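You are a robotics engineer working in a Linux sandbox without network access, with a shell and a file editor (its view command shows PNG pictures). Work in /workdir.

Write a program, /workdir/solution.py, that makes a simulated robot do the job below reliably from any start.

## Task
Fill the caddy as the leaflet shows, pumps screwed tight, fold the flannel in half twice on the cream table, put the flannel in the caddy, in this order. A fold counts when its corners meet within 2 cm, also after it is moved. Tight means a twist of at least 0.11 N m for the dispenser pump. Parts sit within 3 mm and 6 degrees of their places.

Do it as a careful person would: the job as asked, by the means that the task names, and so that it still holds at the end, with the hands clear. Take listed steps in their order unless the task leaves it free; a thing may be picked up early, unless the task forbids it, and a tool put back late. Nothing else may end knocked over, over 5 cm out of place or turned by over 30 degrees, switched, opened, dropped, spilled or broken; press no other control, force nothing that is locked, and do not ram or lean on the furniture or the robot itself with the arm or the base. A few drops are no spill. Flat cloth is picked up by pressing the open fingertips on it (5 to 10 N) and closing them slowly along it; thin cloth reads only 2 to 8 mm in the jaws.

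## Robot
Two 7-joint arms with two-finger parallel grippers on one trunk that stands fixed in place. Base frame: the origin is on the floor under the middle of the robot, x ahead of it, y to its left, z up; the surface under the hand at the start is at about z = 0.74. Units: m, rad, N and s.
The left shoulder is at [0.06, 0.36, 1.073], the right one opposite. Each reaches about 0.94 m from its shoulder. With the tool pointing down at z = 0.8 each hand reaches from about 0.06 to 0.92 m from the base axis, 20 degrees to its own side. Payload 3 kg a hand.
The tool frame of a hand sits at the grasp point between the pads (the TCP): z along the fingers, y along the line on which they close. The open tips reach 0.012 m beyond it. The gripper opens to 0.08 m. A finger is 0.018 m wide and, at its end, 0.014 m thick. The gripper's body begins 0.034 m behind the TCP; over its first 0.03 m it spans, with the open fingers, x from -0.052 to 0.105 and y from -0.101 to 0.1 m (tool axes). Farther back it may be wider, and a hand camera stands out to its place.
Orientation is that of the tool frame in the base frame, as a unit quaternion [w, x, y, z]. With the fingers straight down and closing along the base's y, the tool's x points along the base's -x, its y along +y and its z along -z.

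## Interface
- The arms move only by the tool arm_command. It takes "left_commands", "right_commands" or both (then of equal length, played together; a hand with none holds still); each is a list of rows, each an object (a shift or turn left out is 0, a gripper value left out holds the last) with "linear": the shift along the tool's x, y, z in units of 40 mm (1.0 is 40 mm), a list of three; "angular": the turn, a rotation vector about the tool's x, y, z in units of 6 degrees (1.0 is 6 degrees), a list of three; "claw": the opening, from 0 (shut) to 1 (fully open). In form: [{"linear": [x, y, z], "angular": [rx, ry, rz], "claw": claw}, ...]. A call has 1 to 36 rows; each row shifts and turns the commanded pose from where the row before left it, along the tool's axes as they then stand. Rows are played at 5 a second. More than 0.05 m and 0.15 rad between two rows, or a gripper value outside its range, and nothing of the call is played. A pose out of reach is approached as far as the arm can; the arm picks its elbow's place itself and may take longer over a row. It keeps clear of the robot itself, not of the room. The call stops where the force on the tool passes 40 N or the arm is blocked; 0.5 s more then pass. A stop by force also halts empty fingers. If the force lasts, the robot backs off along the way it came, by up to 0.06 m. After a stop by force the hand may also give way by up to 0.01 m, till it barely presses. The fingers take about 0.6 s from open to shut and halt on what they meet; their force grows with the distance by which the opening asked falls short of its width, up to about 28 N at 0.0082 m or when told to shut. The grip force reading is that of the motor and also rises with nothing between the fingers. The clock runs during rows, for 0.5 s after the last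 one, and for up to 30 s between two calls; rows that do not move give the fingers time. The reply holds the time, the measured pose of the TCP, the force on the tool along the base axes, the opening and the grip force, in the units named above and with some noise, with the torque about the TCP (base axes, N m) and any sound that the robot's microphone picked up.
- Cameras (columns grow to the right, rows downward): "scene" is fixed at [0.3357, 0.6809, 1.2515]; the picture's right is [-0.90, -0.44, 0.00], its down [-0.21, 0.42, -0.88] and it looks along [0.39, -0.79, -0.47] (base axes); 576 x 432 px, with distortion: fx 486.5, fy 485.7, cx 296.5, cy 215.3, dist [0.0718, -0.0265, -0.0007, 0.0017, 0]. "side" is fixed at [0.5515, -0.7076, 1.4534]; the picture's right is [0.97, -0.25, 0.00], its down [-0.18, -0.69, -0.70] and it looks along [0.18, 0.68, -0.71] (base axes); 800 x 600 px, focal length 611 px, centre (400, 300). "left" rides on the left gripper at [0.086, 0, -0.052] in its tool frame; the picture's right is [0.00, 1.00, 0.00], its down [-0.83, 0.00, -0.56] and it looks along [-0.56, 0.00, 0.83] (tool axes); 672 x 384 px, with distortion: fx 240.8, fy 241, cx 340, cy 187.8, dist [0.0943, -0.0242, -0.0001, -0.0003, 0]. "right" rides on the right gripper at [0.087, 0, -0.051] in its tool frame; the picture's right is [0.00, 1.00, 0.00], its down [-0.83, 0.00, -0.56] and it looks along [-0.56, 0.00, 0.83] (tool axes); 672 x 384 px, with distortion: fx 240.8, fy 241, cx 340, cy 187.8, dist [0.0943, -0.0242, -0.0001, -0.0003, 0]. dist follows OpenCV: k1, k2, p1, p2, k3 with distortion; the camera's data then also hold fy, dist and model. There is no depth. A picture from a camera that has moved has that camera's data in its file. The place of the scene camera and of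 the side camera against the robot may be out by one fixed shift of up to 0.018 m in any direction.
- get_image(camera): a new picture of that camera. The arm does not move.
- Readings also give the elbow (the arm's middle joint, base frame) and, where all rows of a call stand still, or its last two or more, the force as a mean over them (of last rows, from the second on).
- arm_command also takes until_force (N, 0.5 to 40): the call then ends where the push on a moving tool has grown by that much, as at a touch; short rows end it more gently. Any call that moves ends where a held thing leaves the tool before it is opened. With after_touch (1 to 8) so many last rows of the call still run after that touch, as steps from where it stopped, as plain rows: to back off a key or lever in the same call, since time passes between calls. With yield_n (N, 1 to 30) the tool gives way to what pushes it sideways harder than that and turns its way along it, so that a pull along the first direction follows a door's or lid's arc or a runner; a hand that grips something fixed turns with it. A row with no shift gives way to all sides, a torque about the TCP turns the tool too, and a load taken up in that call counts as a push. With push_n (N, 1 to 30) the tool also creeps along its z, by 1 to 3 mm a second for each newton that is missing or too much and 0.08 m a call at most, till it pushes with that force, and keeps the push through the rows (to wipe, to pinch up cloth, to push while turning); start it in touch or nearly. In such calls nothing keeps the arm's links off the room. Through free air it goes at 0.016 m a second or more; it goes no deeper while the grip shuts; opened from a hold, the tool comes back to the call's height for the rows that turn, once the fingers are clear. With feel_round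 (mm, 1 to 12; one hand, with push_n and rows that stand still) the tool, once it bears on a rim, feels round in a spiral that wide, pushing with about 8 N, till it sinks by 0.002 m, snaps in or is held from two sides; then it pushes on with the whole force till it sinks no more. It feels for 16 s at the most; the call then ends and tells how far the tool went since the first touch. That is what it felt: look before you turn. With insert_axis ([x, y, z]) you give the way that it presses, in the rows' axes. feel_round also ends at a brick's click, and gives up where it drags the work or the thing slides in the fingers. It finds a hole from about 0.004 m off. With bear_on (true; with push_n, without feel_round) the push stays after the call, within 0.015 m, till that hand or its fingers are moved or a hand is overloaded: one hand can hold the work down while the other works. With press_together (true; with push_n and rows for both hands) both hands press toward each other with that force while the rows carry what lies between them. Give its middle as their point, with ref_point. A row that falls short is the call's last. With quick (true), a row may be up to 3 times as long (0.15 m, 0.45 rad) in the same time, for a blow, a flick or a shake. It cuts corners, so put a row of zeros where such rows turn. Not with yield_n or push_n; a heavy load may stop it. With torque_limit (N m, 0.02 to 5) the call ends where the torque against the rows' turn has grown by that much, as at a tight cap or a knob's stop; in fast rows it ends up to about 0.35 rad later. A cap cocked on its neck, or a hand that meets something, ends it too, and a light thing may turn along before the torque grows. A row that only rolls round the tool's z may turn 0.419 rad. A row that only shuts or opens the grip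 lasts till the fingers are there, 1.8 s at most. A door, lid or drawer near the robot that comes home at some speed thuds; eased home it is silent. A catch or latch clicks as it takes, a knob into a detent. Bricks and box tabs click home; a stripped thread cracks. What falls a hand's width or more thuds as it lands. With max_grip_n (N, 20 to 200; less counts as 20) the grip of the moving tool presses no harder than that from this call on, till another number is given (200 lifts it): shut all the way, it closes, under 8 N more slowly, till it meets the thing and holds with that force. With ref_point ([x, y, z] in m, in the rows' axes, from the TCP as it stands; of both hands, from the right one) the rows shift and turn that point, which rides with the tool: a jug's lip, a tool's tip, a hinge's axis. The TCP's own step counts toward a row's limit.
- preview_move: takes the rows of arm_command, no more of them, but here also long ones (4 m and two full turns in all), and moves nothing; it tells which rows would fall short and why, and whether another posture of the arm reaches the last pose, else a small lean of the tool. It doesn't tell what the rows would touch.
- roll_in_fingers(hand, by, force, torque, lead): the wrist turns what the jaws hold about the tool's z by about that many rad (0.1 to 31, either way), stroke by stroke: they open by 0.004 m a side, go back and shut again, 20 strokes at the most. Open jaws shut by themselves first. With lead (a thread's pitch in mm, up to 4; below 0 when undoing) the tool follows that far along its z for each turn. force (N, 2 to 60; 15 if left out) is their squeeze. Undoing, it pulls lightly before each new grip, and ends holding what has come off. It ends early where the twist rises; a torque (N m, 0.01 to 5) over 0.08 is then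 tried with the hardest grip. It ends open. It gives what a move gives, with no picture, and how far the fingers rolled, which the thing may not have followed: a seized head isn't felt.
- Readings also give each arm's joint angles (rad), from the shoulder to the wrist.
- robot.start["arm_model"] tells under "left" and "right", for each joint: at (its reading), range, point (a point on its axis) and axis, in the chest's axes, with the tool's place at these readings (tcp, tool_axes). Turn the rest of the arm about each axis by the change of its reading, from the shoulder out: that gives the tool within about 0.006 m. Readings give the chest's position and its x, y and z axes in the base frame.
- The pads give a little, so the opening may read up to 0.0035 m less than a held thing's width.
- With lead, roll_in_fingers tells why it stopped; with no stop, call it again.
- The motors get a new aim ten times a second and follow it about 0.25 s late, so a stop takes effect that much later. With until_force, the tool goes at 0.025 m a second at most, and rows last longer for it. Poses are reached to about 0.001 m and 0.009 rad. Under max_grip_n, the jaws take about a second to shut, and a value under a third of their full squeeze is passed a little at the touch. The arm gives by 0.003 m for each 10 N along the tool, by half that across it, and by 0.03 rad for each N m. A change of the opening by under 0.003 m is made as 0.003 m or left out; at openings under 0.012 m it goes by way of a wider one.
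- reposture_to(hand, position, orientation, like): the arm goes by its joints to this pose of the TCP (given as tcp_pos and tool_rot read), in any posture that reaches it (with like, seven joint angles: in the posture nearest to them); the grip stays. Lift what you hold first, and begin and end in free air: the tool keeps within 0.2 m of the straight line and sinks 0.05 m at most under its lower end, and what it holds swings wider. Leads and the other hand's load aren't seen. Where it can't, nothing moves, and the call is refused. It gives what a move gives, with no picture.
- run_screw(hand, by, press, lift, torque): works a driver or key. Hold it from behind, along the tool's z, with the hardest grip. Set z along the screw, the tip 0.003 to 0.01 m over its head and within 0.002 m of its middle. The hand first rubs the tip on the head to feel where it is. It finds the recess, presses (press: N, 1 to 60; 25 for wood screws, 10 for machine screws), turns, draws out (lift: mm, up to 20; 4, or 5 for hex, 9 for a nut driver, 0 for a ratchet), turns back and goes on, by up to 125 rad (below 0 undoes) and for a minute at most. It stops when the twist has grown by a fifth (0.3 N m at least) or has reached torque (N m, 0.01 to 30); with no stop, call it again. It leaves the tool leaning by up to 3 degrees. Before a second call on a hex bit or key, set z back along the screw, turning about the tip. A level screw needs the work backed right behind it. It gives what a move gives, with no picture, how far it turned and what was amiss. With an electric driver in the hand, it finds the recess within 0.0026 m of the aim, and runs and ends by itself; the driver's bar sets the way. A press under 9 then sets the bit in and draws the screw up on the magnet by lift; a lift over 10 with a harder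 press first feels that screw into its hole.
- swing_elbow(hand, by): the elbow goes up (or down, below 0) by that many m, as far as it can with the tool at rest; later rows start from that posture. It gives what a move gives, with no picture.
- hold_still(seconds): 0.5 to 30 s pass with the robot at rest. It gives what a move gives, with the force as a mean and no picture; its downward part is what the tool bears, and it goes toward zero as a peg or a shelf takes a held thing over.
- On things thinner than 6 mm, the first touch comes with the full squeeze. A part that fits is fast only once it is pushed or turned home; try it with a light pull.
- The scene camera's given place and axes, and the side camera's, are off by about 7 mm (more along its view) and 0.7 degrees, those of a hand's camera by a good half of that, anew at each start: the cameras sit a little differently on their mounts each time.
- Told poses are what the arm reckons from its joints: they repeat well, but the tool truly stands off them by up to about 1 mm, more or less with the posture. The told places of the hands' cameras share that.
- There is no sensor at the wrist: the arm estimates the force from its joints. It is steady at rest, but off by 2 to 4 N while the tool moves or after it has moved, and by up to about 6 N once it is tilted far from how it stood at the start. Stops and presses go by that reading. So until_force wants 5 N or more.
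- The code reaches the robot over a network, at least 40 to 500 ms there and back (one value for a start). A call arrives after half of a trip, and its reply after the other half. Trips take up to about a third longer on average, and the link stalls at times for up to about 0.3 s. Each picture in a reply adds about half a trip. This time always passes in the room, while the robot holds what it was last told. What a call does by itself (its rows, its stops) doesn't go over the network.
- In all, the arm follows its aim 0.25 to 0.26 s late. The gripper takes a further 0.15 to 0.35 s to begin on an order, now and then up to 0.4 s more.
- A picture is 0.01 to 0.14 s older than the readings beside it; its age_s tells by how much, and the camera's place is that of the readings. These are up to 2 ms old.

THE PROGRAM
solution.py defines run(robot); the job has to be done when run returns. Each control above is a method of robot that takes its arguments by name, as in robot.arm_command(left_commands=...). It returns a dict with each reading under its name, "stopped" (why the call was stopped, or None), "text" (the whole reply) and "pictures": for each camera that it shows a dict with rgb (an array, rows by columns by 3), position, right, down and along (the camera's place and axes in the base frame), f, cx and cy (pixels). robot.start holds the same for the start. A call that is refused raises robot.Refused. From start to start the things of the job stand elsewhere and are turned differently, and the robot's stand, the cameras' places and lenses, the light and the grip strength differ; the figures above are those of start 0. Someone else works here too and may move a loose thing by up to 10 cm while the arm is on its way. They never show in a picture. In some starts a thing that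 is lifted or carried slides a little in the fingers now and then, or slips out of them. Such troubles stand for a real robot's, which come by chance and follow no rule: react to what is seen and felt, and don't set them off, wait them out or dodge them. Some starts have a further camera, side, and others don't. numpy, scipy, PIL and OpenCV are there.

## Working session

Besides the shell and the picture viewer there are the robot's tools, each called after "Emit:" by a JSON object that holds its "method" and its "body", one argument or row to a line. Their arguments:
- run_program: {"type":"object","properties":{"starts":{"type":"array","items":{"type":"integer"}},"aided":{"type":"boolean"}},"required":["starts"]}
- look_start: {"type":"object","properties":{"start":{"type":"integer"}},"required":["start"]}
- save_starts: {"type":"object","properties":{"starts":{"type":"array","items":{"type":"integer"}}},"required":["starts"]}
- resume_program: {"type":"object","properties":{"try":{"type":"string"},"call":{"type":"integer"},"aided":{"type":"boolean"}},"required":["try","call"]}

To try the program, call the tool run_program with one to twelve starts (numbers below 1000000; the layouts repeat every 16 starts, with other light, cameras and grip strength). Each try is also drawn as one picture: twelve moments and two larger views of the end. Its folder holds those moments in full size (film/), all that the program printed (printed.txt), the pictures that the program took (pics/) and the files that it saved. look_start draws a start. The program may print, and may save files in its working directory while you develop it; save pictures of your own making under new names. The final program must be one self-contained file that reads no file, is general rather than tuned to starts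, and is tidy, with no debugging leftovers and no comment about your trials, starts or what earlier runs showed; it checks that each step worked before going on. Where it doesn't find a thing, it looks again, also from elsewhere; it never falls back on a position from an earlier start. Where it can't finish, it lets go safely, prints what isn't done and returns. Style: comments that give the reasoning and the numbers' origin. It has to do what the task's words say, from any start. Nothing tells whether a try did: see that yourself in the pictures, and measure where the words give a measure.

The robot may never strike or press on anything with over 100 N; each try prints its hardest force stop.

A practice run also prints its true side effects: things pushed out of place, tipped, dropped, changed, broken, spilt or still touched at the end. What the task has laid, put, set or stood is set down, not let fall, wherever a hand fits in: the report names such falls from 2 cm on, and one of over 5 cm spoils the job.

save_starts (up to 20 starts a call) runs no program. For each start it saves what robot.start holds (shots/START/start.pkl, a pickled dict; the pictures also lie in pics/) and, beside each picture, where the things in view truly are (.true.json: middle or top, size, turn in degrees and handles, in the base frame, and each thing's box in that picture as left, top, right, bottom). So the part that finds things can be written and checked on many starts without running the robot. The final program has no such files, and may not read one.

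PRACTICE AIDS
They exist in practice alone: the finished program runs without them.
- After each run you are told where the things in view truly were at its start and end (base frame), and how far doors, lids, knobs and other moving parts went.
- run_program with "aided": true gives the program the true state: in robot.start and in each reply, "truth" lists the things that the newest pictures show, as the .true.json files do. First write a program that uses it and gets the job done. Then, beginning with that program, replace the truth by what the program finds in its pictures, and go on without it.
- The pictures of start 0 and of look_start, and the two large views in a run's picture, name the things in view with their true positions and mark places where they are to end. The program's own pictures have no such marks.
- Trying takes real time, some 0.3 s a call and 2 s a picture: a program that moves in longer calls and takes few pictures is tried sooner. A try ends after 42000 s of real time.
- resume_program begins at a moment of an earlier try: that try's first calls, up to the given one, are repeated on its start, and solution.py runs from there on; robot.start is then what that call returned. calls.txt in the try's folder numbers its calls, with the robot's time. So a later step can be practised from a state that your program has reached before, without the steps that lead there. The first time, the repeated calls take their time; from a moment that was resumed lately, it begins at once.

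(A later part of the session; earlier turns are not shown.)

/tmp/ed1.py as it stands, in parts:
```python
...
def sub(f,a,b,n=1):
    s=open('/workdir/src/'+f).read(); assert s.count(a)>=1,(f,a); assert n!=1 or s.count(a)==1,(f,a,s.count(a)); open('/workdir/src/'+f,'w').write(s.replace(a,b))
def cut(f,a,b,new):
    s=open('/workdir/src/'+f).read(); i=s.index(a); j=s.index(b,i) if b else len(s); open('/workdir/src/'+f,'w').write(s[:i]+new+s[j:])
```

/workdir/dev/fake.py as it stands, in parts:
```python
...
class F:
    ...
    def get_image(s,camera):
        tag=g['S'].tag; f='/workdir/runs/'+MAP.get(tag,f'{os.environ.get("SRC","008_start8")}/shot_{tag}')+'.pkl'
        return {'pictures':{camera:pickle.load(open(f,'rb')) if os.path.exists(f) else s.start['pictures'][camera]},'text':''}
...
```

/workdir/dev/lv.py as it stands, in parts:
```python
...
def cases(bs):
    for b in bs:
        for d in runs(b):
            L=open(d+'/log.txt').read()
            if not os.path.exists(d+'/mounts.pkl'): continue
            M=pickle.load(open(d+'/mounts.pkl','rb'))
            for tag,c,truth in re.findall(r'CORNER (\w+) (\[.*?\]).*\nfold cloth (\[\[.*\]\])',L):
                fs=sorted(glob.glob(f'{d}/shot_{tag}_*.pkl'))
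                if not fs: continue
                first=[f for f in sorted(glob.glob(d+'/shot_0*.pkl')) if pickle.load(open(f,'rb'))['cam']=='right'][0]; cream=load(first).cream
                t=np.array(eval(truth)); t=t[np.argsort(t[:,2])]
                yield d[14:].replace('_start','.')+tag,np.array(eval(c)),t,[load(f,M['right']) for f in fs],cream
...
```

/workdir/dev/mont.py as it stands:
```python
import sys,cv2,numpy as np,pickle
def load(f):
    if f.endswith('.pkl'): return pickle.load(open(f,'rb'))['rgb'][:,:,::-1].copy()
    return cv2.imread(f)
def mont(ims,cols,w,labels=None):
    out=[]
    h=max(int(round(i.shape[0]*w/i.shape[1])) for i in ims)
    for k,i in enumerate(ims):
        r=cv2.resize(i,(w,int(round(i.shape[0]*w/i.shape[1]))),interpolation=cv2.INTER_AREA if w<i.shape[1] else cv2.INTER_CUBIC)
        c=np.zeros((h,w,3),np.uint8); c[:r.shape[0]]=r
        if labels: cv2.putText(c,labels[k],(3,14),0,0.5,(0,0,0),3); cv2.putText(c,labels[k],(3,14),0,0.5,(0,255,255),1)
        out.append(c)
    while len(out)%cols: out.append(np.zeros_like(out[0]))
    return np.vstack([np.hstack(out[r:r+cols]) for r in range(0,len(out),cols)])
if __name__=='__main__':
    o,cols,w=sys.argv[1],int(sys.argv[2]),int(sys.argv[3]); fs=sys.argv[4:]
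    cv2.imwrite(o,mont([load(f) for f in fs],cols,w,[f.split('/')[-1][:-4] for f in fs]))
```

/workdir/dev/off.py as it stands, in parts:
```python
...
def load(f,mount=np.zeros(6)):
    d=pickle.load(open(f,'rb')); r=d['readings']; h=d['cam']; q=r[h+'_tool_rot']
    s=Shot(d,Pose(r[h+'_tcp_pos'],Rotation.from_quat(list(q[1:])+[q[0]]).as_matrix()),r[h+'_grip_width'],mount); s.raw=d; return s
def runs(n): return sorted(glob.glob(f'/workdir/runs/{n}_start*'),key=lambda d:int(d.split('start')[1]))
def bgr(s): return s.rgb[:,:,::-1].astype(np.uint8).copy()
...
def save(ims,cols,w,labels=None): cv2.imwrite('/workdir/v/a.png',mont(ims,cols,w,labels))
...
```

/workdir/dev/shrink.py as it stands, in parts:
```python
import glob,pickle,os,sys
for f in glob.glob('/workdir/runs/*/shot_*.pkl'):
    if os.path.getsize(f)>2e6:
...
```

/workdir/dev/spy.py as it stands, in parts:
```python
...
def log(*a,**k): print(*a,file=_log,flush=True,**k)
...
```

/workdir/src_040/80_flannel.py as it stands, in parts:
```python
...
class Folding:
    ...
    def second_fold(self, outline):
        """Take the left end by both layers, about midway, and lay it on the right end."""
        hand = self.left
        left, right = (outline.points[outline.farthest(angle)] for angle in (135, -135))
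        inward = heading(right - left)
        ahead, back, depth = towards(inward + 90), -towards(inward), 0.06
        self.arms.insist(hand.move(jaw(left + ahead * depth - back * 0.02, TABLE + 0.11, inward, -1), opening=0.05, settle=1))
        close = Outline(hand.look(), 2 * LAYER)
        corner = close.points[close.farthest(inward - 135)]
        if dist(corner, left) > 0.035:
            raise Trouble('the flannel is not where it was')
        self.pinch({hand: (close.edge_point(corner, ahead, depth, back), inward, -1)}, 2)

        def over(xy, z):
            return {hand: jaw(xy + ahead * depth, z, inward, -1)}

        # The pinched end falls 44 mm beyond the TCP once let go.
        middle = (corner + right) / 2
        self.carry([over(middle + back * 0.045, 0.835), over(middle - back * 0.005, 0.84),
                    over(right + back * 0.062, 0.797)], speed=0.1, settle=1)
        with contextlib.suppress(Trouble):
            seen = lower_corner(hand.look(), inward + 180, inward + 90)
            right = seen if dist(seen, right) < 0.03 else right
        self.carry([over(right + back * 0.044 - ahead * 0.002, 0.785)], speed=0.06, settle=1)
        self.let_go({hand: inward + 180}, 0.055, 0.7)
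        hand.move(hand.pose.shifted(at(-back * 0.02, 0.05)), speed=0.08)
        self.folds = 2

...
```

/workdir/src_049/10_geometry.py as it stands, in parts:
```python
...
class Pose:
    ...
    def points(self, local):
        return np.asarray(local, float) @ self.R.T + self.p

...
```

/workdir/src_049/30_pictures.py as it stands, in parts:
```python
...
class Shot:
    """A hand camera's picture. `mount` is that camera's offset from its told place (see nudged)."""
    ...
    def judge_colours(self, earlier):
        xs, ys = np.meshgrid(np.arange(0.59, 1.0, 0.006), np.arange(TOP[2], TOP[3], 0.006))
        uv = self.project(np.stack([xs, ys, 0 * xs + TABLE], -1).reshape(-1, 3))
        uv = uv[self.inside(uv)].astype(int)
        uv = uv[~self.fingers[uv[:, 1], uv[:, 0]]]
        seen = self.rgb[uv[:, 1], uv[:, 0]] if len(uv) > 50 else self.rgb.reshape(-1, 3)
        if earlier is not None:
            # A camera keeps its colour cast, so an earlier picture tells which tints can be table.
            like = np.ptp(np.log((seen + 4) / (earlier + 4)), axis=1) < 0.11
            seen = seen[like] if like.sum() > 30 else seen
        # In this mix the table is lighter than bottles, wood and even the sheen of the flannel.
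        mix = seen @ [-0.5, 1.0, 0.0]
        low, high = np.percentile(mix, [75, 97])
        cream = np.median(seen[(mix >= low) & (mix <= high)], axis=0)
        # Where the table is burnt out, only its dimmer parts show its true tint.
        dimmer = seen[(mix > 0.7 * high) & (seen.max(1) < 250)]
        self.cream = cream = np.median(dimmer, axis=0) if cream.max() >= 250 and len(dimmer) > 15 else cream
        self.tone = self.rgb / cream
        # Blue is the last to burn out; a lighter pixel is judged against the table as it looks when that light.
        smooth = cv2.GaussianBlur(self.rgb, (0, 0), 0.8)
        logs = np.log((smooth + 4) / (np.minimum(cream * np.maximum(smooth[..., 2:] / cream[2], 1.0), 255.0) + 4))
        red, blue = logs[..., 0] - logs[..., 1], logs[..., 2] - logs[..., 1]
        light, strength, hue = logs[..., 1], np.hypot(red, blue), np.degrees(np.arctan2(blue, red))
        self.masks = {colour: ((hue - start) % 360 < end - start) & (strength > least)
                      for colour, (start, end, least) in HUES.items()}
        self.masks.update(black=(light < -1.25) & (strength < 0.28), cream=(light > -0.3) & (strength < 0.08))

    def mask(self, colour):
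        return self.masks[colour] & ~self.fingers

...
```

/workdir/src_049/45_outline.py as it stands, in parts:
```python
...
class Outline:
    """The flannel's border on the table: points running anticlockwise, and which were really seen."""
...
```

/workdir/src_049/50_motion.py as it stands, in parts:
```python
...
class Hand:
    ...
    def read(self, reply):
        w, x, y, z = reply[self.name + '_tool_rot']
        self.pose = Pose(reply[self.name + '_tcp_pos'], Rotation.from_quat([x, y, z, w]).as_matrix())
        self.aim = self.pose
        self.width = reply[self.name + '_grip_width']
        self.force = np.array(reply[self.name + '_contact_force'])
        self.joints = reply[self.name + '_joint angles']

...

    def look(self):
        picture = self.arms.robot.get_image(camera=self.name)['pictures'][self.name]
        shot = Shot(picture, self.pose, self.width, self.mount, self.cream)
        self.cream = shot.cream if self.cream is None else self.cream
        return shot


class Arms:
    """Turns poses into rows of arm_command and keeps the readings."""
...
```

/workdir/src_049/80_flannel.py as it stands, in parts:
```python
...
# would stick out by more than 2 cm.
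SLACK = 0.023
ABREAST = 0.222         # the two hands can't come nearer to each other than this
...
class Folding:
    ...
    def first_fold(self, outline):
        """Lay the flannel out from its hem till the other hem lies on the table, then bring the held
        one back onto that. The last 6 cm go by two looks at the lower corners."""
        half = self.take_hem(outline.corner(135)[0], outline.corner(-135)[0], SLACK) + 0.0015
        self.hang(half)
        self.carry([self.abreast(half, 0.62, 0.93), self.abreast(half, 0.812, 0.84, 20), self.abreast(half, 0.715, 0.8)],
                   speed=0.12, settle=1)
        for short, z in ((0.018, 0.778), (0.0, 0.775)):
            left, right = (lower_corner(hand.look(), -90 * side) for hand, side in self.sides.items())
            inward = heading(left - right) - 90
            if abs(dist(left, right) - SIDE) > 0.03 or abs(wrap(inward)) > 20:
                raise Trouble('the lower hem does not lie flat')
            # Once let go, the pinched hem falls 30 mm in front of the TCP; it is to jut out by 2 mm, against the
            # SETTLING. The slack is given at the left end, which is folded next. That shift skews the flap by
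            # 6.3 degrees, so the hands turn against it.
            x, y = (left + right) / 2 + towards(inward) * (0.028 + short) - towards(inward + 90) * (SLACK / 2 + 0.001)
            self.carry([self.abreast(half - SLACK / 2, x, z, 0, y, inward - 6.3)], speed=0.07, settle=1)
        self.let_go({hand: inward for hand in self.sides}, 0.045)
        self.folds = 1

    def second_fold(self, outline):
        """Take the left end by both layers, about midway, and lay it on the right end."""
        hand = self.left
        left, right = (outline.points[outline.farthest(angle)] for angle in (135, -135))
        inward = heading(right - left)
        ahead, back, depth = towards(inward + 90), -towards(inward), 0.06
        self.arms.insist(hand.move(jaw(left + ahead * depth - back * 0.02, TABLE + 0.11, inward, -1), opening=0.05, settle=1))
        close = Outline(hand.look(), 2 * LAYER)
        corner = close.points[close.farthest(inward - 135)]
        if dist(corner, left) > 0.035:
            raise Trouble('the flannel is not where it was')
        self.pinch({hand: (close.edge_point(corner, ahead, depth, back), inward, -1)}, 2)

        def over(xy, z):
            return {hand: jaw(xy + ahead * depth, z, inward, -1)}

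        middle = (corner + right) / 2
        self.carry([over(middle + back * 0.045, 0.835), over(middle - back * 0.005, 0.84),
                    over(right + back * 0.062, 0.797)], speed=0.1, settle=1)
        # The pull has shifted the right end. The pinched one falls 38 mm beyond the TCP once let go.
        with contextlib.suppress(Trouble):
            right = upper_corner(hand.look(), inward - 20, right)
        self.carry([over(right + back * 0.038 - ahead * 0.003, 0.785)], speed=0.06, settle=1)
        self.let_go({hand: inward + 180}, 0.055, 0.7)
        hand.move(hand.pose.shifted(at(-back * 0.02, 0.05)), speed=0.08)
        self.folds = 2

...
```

View /workdir/v/a.png

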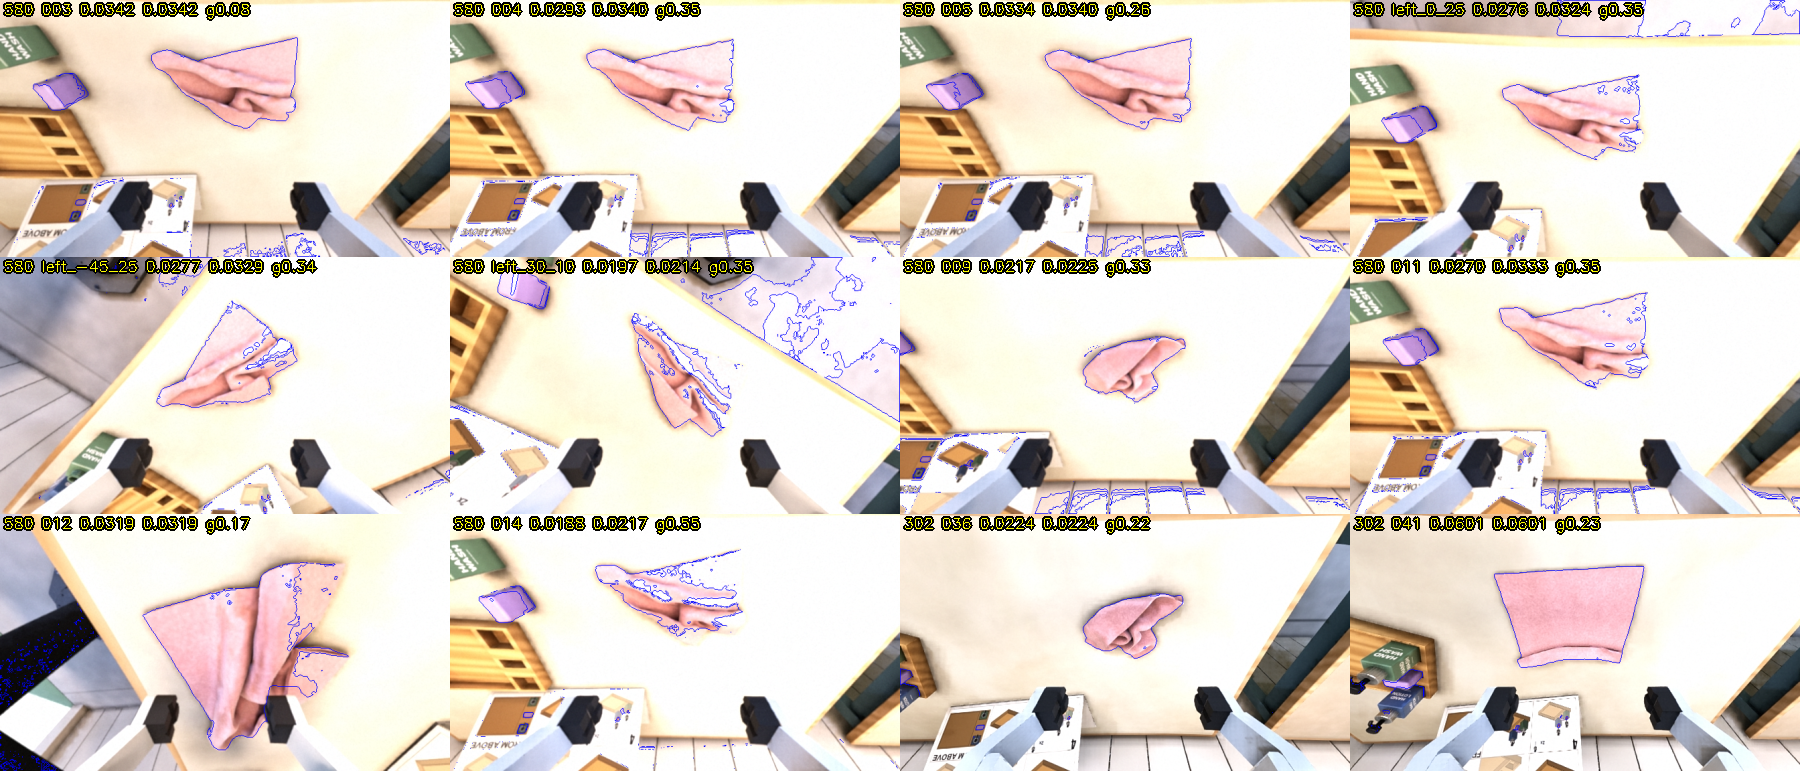

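```bash
cd /workdir; cat > /tmp/v23.py <<'E'
from off import *
first=load('runs/050_start580/shot_001.pkl')
for n,us in (('012',[(480,100),(490,120),(460,160),(480,220),(400,100),(300,200),(540,100),(560,200),(500,50),(520,260)]),('015',[(380,130),(390,180),(430,250),(250,220),(450,130)])):
    s=load(f'runs/050_start580/shot_{n}.pkl'); s.judge_colours(first.cream); cream=s.cream; print(n,cream)
    smooth=cv2.GaussianBlur(s.rgb,(0,0),0.8); table=cream*np.maximum(smooth[...,2:]/cream[2],1.0)
    logs=np.log((smooth+4)/(np.minimum(table,255.0)+4)); red,blue=logs[...,0]-logs[...,1],logs[...,2]-logs[...,1]
    st,hue=np.hypot(red,blue),np.degrees(np.arctan2(blue,red))
    for u in us: print('  ',u,smooth[u[1],u[0]].round(),'hue %.0f st %.2f'%(hue[u[1],u[0]],st[u[1],u[0]]),s.mask('pink')[u[1],u[0]])
E
./py /tmp/v23.py; grep -n "\.look()" src/*.py | wc -l; grep -n "mask('pink')\|masks\[" src/*.py
```

```text
012 [234. 210. 191.]
   (480, 100) [254. 211. 198.] hue 23 st 0.08 False
   (490, 120) [254. 206. 193.] hue 16 st 0.10 False
   (460, 160) [255. 214. 198.] hue 15 st 0.07 False
   (480, 220) [254. 217. 210.] hue 46 st 0.08 False
   (400, 100) [254. 219. 234.] hue 46 st 0.21 True
   (300, 200) [255. 210. 220.] hue 45 st 0.20 True
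   (540, 100) [254. 255. 236.] hue 128 st 0.00 False
   (560, 200) [255. 255. 255.] hue 129 st 0.00 False
   (500, 50) [255. 254. 224.] hue -136 st 0.04 False
   (520, 260) [254. 255. 243.] hue 107 st 0.00 False
015 [238. 215. 194.]
   (380, 130) [255. 196. 184.] hue 14 st 0.16 True
   (390, 180) [254. 184. 172.] hue 9 st 0.22 True
   (430, 250) [253. 187. 181.] hue 20 st 0.21 True
   (250, 220) [255. 211. 220.] hue 45 st 0.20 True
   (450, 130) [255. 255. 235.] hue 140 st 0.00 False
13
src/30_pictures.py:129:        return self.masks[colour] & ~self.fingers
src/45_outline.py:12:        found = blobs(grown(grown(shot.mask('pink'), 1), -1) & shot.table_mask(0.08), 400)
```

```bash
cd /workdir; cat > /tmp/e1.py <<'E'
exec(open('/tmp/ed1.py').read())
sub('30_pictures.py',"""        self.masks = {colour: ((hue - start) % 360 < end - start) & (strength > least)
""","""        # Where its red burns out, the flannel keeps only about half of its tint.
        boost = {'pink': np.where(smooth[..., 0] > 251, 2.0, 1.0)}
        self.masks = {colour: ((hue - start) % 360 < end - start) & (strength * boost.get(colour, 1.0) > least)
""")
E
python3 /tmp/e1.py; cat > /tmp/v24.py <<'E'
from off import *
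import re
from multiprocessing import Pool
src=open('/workdir/src/30_pictures.py').read().replace('251, 2.0, 1.0','251, 1.0, 1.0'); G=dict(globals()); exec(src,G); Old=G['Shot']
def one(d):
    out=[]; fs=sorted(glob.glob(d+'/shot_*.pkl')); cream={}
    for f in fs:
        raw=pickle.load(open(f,'rb')); c=raw['cam']
        if c not in cream: cream[c]=load(f).cream
        if (raw['rgb'][...,0]>251).mean()<0.01: continue
        s=load(f); s.judge_colours(cream[c])
        try: o1=Outline(s)
        except Trouble: o1=None
        Old.judge_colours(s,cream[c])
        try: o0=Outline(s)
        except Trouble: o0=None
        if o0 is None or o1 is None: out.append((0 if o0 is o1 else 999,f,c)); continue
        dd=np.linalg.norm(o1.points[o1.seen][:,None]-o0.points[None],axis=2).min(1).max(initial=0)
        out.append((dd*1000,f,c))
    return out
ds=runs('047')+runs('048')+runs('049')+runs('050')+runs('051')
with Pool(10) as p: R=sum(p.map(one,ds),[])
R.sort(key=lambda r:-r[0]); print(len(R),'pictures with burnt red;',sum(r[0]>3 for r in R),'changed by >3 mm')
ims=[];lab=[]
R=[r for r in R if 'start580' not in r[1]][:14]+[r for r in R if '050_start580' in r[1]][:2]
for dd,f,c in R:
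    d=os.path.dirname(f); first=next(x for x in map(load,sorted(glob.glob(d+'/shot_*.pkl'))) if x.raw['cam']==c)
    s=load(f); s.judge_colours(first.cream); im=bgr(s)
    cv2.drawContours(im,cv2.findContours(s.mask('pink').astype(np.uint8),cv2.RETR_LIST,cv2.CHAIN_APPROX_NONE)[0],-1,(255,0,0),1)
    ims.append(im); lab.append('%s %s %.0f'%(d[-12:],f[-7:-4],dd))
save(ims,4,450,lab)
E
time ./py /tmp/v24.py
```

```text
437 pictures with burnt red; 184 changed by >3 mm
real	0m32.531s
user	0m53.326s
sys	0m6.628s
```

View /workdir/v/a.png

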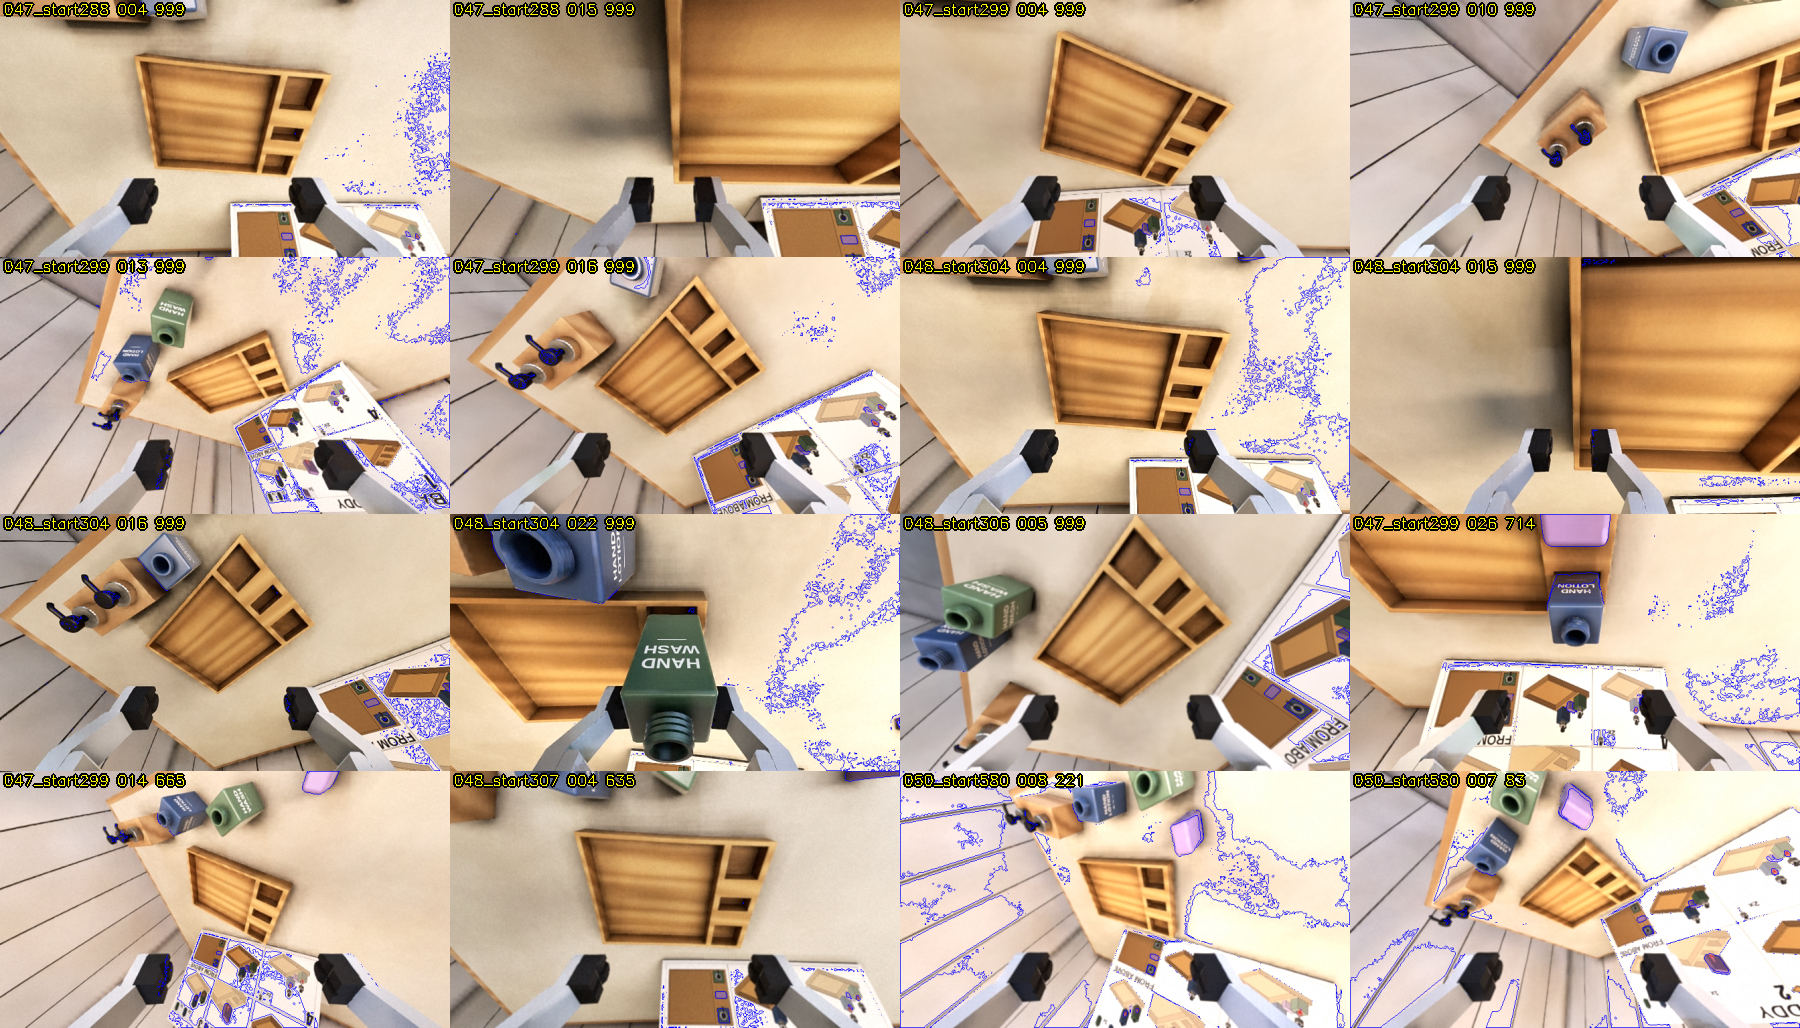

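```bash
cd /workdir; cp src_049/30_pictures.py src/30_pictures.py; cat > /tmp/e1.py <<'E'
exec(open('/tmp/ed1.py').read())
sub('30_pictures.py',"""        if earlier is not None:
            # A camera keeps""","""        self.glare = (seen.min(1) > 250).mean()     # the share of the table that is burnt out to white
        if earlier is not None:
            # A camera keeps""")
cut('30_pictures.py',"        logs = np.log((smooth + 4) / (np.minimum(cream","        red, blue = logs","""        table = cream * np.maximum(smooth[..., 2:] / cream[2], 1.0)
        logs = np.log((smooth + 4) / (np.minimum(table, 255.0) + 4))
""")
sub('30_pictures.py',"""        self.masks = {colour: ((hue - start) % 360 < end - start) & (strength > least)
""","""        # Where the table would be well past burning out, the flannel keeps less than half of its tint.
        boost = {'pink': np.where(table[..., 1] > 275, 2.5, 1.0)}
        self.masks = {colour: ((hue - start) % 360 < end - start) & (strength * boost.get(colour, 1.0) > least)
""")
cut('50_motion.py',"    def look(self):","        self.cream = shot.cream if","""    def look(self):
        \"\"\"A picture. Exposure varies from one to the next, so in glare the best of several is kept.\"\"\"
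        shots = []
        while not shots or (shots[-1].glare > 0.2 and len(shots) < 7):
            picture = self.arms.robot.get_image(camera=self.name)['pictures'][self.name]
            shots.append(Shot(picture, self.pose, self.width, self.mount, self.cream))
        shot = min(shots, key=lambda shot: shot.glare)
""")
E
python3 /tmp/e1.py; cat > /tmp/v24.py <<'E'
from off import *
import re
from multiprocessing import Pool
G=dict(globals()); exec(open('/workdir/src_049/30_pictures.py').read(),G); Old=G['Shot']
def one(d):
    out=[]; fs=sorted(glob.glob(d+'/shot_*.pkl')); cream={}; L=open(d+'/log.txt').read()
    m=re.findall(r'shot (\d+) left\nover0 cloth',L); first=int(m[1]) if len(m)>1 else 0
    for i,f in enumerate(fs):
        raw=pickle.load(open(f,'rb')); c=raw['cam']
        if c not in cream: cream[c]=load(f).cream
        if (raw['rgb'][...,0]>251).mean()<0.01: continue
        s=load(f); s.judge_colours(cream[c]); g=s.glare
        if 0<i<first-1: out.append((-1,f,c,g)); continue
        try: o1=Outline(s)
        except Trouble: o1=None
        Old.judge_colours(s,cream[c])
        try: o0=Outline(s)
        except Trouble: o0=None
        if o0 is None or o1 is None: out.append((0 if o0 is o1 else 999,f,c,g)); continue
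        dd=np.linalg.norm(o1.points[o1.seen][:,None]-o0.points[None],axis=2).min(1).max(initial=0)
        out.append((dd*1000,f,c,g))
    return out
ds=sum([runs(b) for b in('034','047','048','049','050','051')],[])
with Pool(10) as p: R=sum(p.map(one,ds),[])
R.sort(key=lambda r:-r[0]); print(len(R),'pictures with burnt red;',[(r[1][5:],round(r[0])) for r in R if r[0]>3 and 'start580' not in r[1]])
print([(r[1][5:].replace('_start','.').replace('/shot_',':')[:-4],round(r[3],2)) for r in sorted(R,key=lambda r:r[1]) if r[3]>0.08])
E
time ./py /tmp/v24.py
```

```text
454 pictures with burnt red; [('dir/runs/051_start820/shot_014.pkl', 65), ('dir/runs/051_start820/shot_015.pkl', 46), ('dir/runs/051_start820/shot_022.pkl', 29), ('dir/runs/048_start304/shot_071.pkl', 10), ('dir/runs/051_start820/shot_010.pkl', 9), ('dir/runs/051_start820/shot_011.pkl', 8), ('dir/runs/051_start820/shot_009.pkl', 8), ('dir/runs/051_start820/shot_023.pkl', 5), ('dir/runs/051_start820/shot_001.pkl', 5), ('dir/runs/051_start820/shot_024.pkl', 4), ('dir/runs/051_start820/shot_017.pkl', 4)]
[('dir/runs/048.302:036', np.float64(0.22)), ('dir/runs/048.302:041', np.float64(0.22)), ('dir/runs/048.302:050', np.float64(0.19)), ('dir/runs/048.304:047', np.float64(0.08)), ('dir/runs/050.580:001', np.float64(0.39)), ('dir/runs/050.580:002', np.float64(0.1)), ('dir/runs/050.580:006', np.float64(0.09)), ('dir/runs/050.580:009', np.float64(0.36)), ('dir/runs/050.580:011', np.float64(0.38)), ('dir/runs/050.580:014', np.float64(0.61)), ('dir/runs/050.580:015', np.float64(0.11)), ('dir/runs/051.580:001', np.float64(0.39)), ('dir/runs/051.580:004', np.float64(0.38)), ('dir/runs/051.580:005', np.float64(0.24)), ('dir/runs/051.580:left_-45_25', np.float64(0.33)), ('dir/runs/051.580:left_-45_45', np.float64(0.1)), ('dir/runs/051.580:left_-90_10',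 np.float64(0.26)), ('dir/runs/051.580:left_-90_25', np.float64(0.12)), ('dir/runs/051.580:left_0_25', np.float64(0.41)), ('dir/runs/051.580:left_0_45', np.float64(0.13)), ('dir/runs/051.580:left_30_10', np.float64(0.33)), ('dir/runs/051.580:left_30_25', np.float64(0.3)), ('dir/runs/051.580:left_30_45', np.float64(0.49)), ('dir/runs/051.580:right_45_45', np.float64(0.4)), ('dir/runs/051.820:001', np.float64(0.23)), ('dir/runs/051.820:009', np.float64(0.44)), ('dir/runs/051.820:010', np.float64(0.1)), ('dir/runs/051.820:011', np.float64(0.31)), ('dir/runs/051.820:014', np.float64(0.16)), ('dir/runs/051.820:021', np.float64(0.31)), ('dir/runs/051.820:022', np.float64(0.41)), ('dir/runs/051.820:023', np.float64(0.33)), ('dir/runs/051.820:024', np.float64(0.42))]
real	0m28.016s
user	0m46.779s
sys	0m6.128s
```

```bash
cd /workdir; cat > /tmp/v25.py <<'E'
from off import *
G=dict(globals()); exec(open('/workdir/src_049/30_pictures.py').read(),G); Old=G['Shot']
ims=[];lab=[]
for d,n in [('051_start820',n) for n in (14,15,22,10,11,9,23,24)]+[('048_start304',71)]:
    f=f'runs/{d}/shot_{n:03d}.pkl'; s=load(f); first=next(x for x in map(load,sorted(glob.glob(f'runs/{d}/shot_*.pkl'))) if x.raw['cam']==s.raw['cam'])
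    im=bgr(s)
    for judge,col in((Shot.judge_colours,(255,0,0)),(Old.judge_colours,(0,160,0))):
        judge(s,first.cream); cv2.drawContours(im,cv2.findContours(s.mask('pink').astype(np.uint8),cv2.RETR_LIST,cv2.CHAIN_APPROX_NONE)[0],-1,col,1)
    ims.append(im); lab.append('%s %d g%.2f'%(d,n,s.glare))
save(ims,3,600,lab)
E
./py /tmp/v25.py
```

```text
(no output)
```

View /workdir/v/a.png

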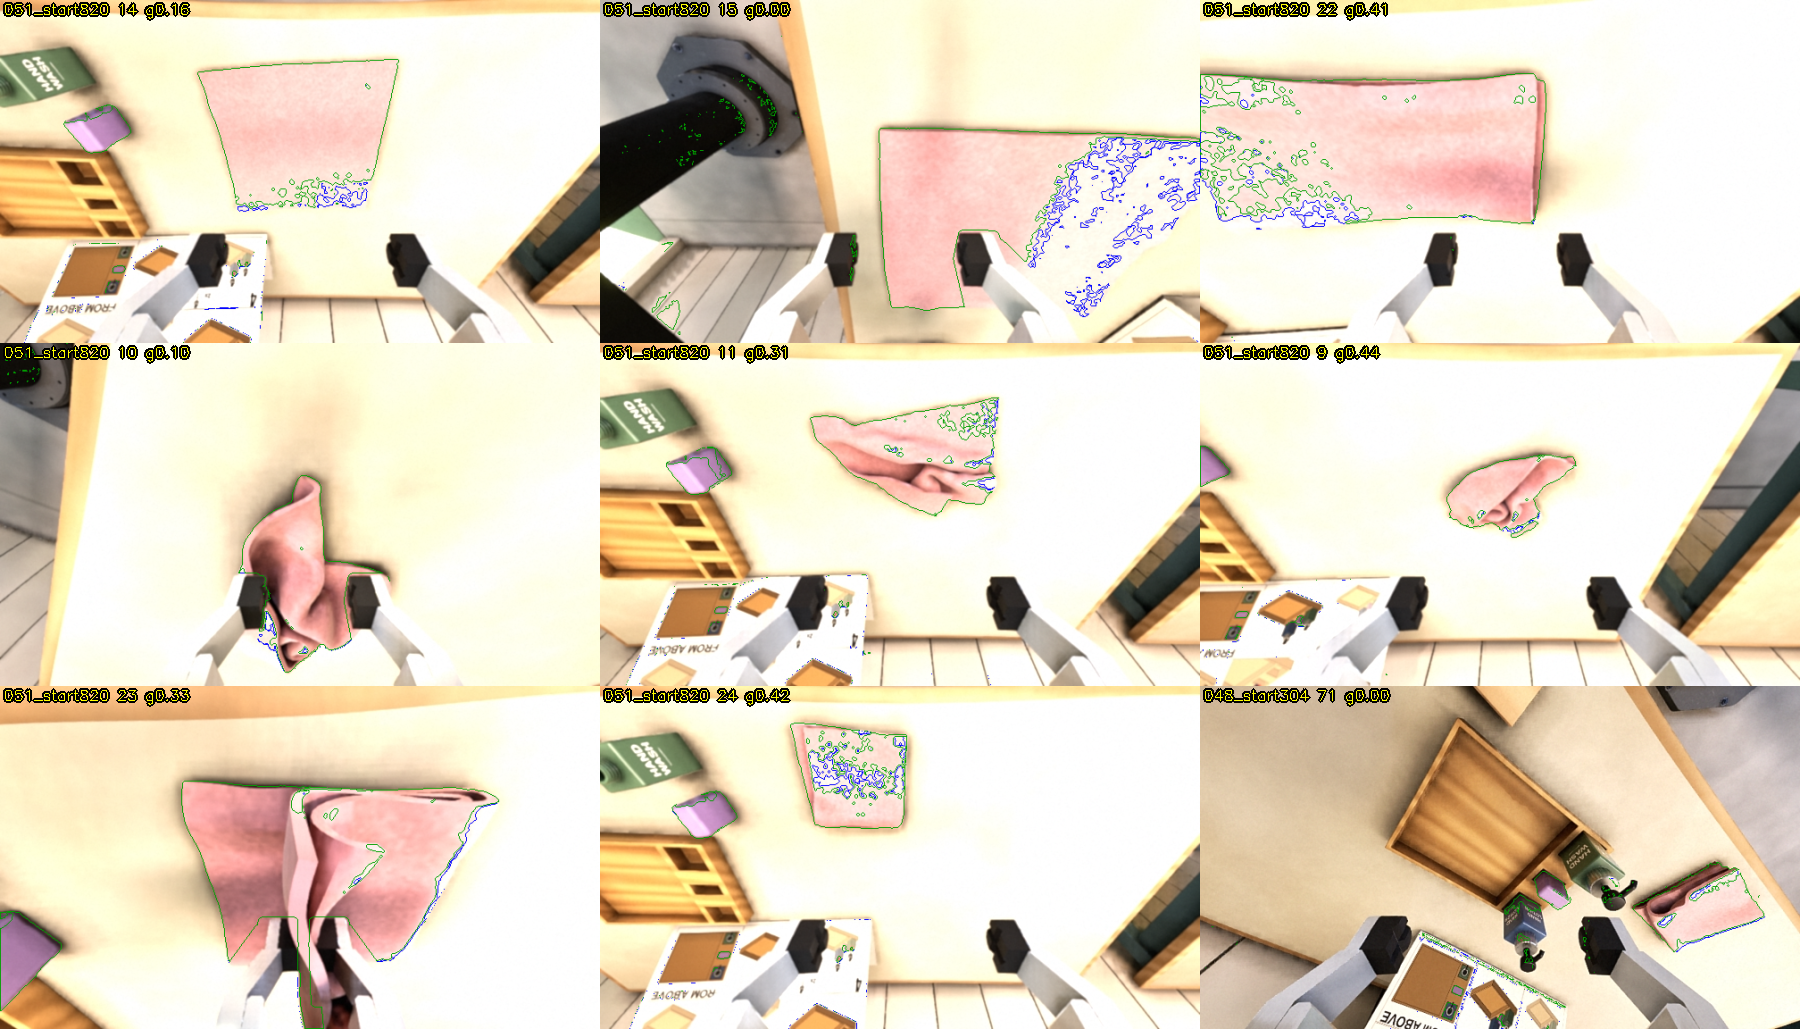

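```bash
cd /workdir; cat > /tmp/e1.py <<'E'
exec(open('/tmp/ed1.py').read())
sub('30_pictures.py',"self.glare = (seen.min(1) > 250).mean()     # the share of the table that is burnt out to white","self.glare = (seen[:, 1] > 250).mean()      # the share of the table that is burnt out")
sub('50_motion.py',"shots[-1].glare > 0.2 and","shots[-1].glare > 0.25 and")
sub('80_flannel.py',"SLACK = 0.023","SLACK = 0.0245")
sub('80_flannel.py',"# 6.3 degrees, so","# 6.7 degrees, so")
sub('80_flannel.py',"inward - 6.3)","inward - 6.7)")
sub('80_flannel.py',"ahead * 0.003, 0.785","ahead * 0.002, 0.785")
E
python3 /tmp/e1.py; ./py /tmp/v24.py | tail -1 | python3 -c "
import sys,re,collections
s=sys.stdin.read(); R=re.findall(r\"runs/(\d+\.\d+):(\w[^']*)', np.float64\(([\d.]+)\",s); D=collections.defaultdict(list)
for a,b,c in R: D[a].append(float(c))
for a in D: print(a,D[a])"; cat src/[0-9]*.py > solution.py; python3 dev/lint.py | grep -v "unused local"; /tmp/both.sh 0 4 2>&1 | tail -8; grep -n -i -E "start [0-9]|trial|debug|truth|earlier run|open\(|pickle" solution.py
```

```text
047.288 [0.13]
047.299 [0.09, 0.13, 0.36]
048.302 [0.14, 0.46, 0.26, 0.23, 0.34, 0.22, 0.3, 0.19, 0.13]
048.304 [0.29, 0.09, 0.24, 0.13, 0.25, 0.1, 0.11, 0.23, 0.21, 0.14, 0.35, 0.15, 0.37, 0.47, 0.09, 0.18, 0.19, 0.18, 0.16]
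048.306 [0.09, 0.17]
048.307 [0.2, 0.11]
049.500 [0.14]
050.580 [0.79, 0.38, 0.16, 0.24, 0.45, 0.14, 0.12, 0.77, 0.33, 0.65, 0.39, 0.73, 0.46]
050.596 [0.08, 0.33]
051.580 [0.78, 0.46, 0.34, 0.67, 0.54, 0.66, 0.5, 0.66, 0.52, 0.16, 0.65, 0.42, 0.71, 0.68, 0.81, 0.39, 0.82, 0.49]
051.820 [0.78, 0.3, 0.2, 0.17, 0.81, 0.75, 0.66, 0.41, 0.53, 0.31, 0.57, 0.54, 0.65, 0.75, 0.57, 0.7]
051.852 [0.2]
twice []
unused []
lines 2284 longest 127
0 SLIDE(-36,17,40) soap 9/64 wash 0/-14 tion 0/-90 pump 0/2 STRADDLE pump 0/8 STRADDLE SLIDE(13,-37,-29) ROOM -0.179 near -0.191 tray 0.744 off -23,-20,10 low 3.4 [] t146 cpu9
1 soap 0/-101 wash 0/-5 tion 10/-73 SLIDE(-15,53,-10) SLIDE(-109,-2,-29) pump 0/23 STRADDLE pump 0/29 STRADDLE SLIDE(89,-17,29) SLIDE(15,-33,10) ROOM -0.171 near -0.234 tray 0.773 off -20,0,0 low 3.5 [] t171 cpu9
2 SLIDE(-30,-45,30) soap 0/-8 wash 0/-106 tion 10/2 SLIDE(-73,0,-19) pump 0/16 STRADDLE pump 0/22 STRADDLE SLIDE(96,-1,10) ROOM -0.175 SLIDE(7,46,-20) near -0.112 tray 0.765 off 0,0,0 low 3.5 [] t172 cpu22
3 soap 19/74 wash 0/48 SLIDE(0,80,0) SLIDE(-159,0,0) tion 0/-19 pump 0/6 STRADDLE pump 0/11 STRADDLE SLIDE(99,-140,0) ROOM -0.173 SLIDE(40,40,0) near -0.133 tray 0.756 off -19,-19,0 low 3.5 [] t177 cpu15
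```

```bash
cd /workdir; cp -r src src_052; cp solution.py src_052/solution_clean.py; md5sum solution.py
```

```text
cb9140ef7ba4d6860acf92be73bd6ab2  solution.py
```

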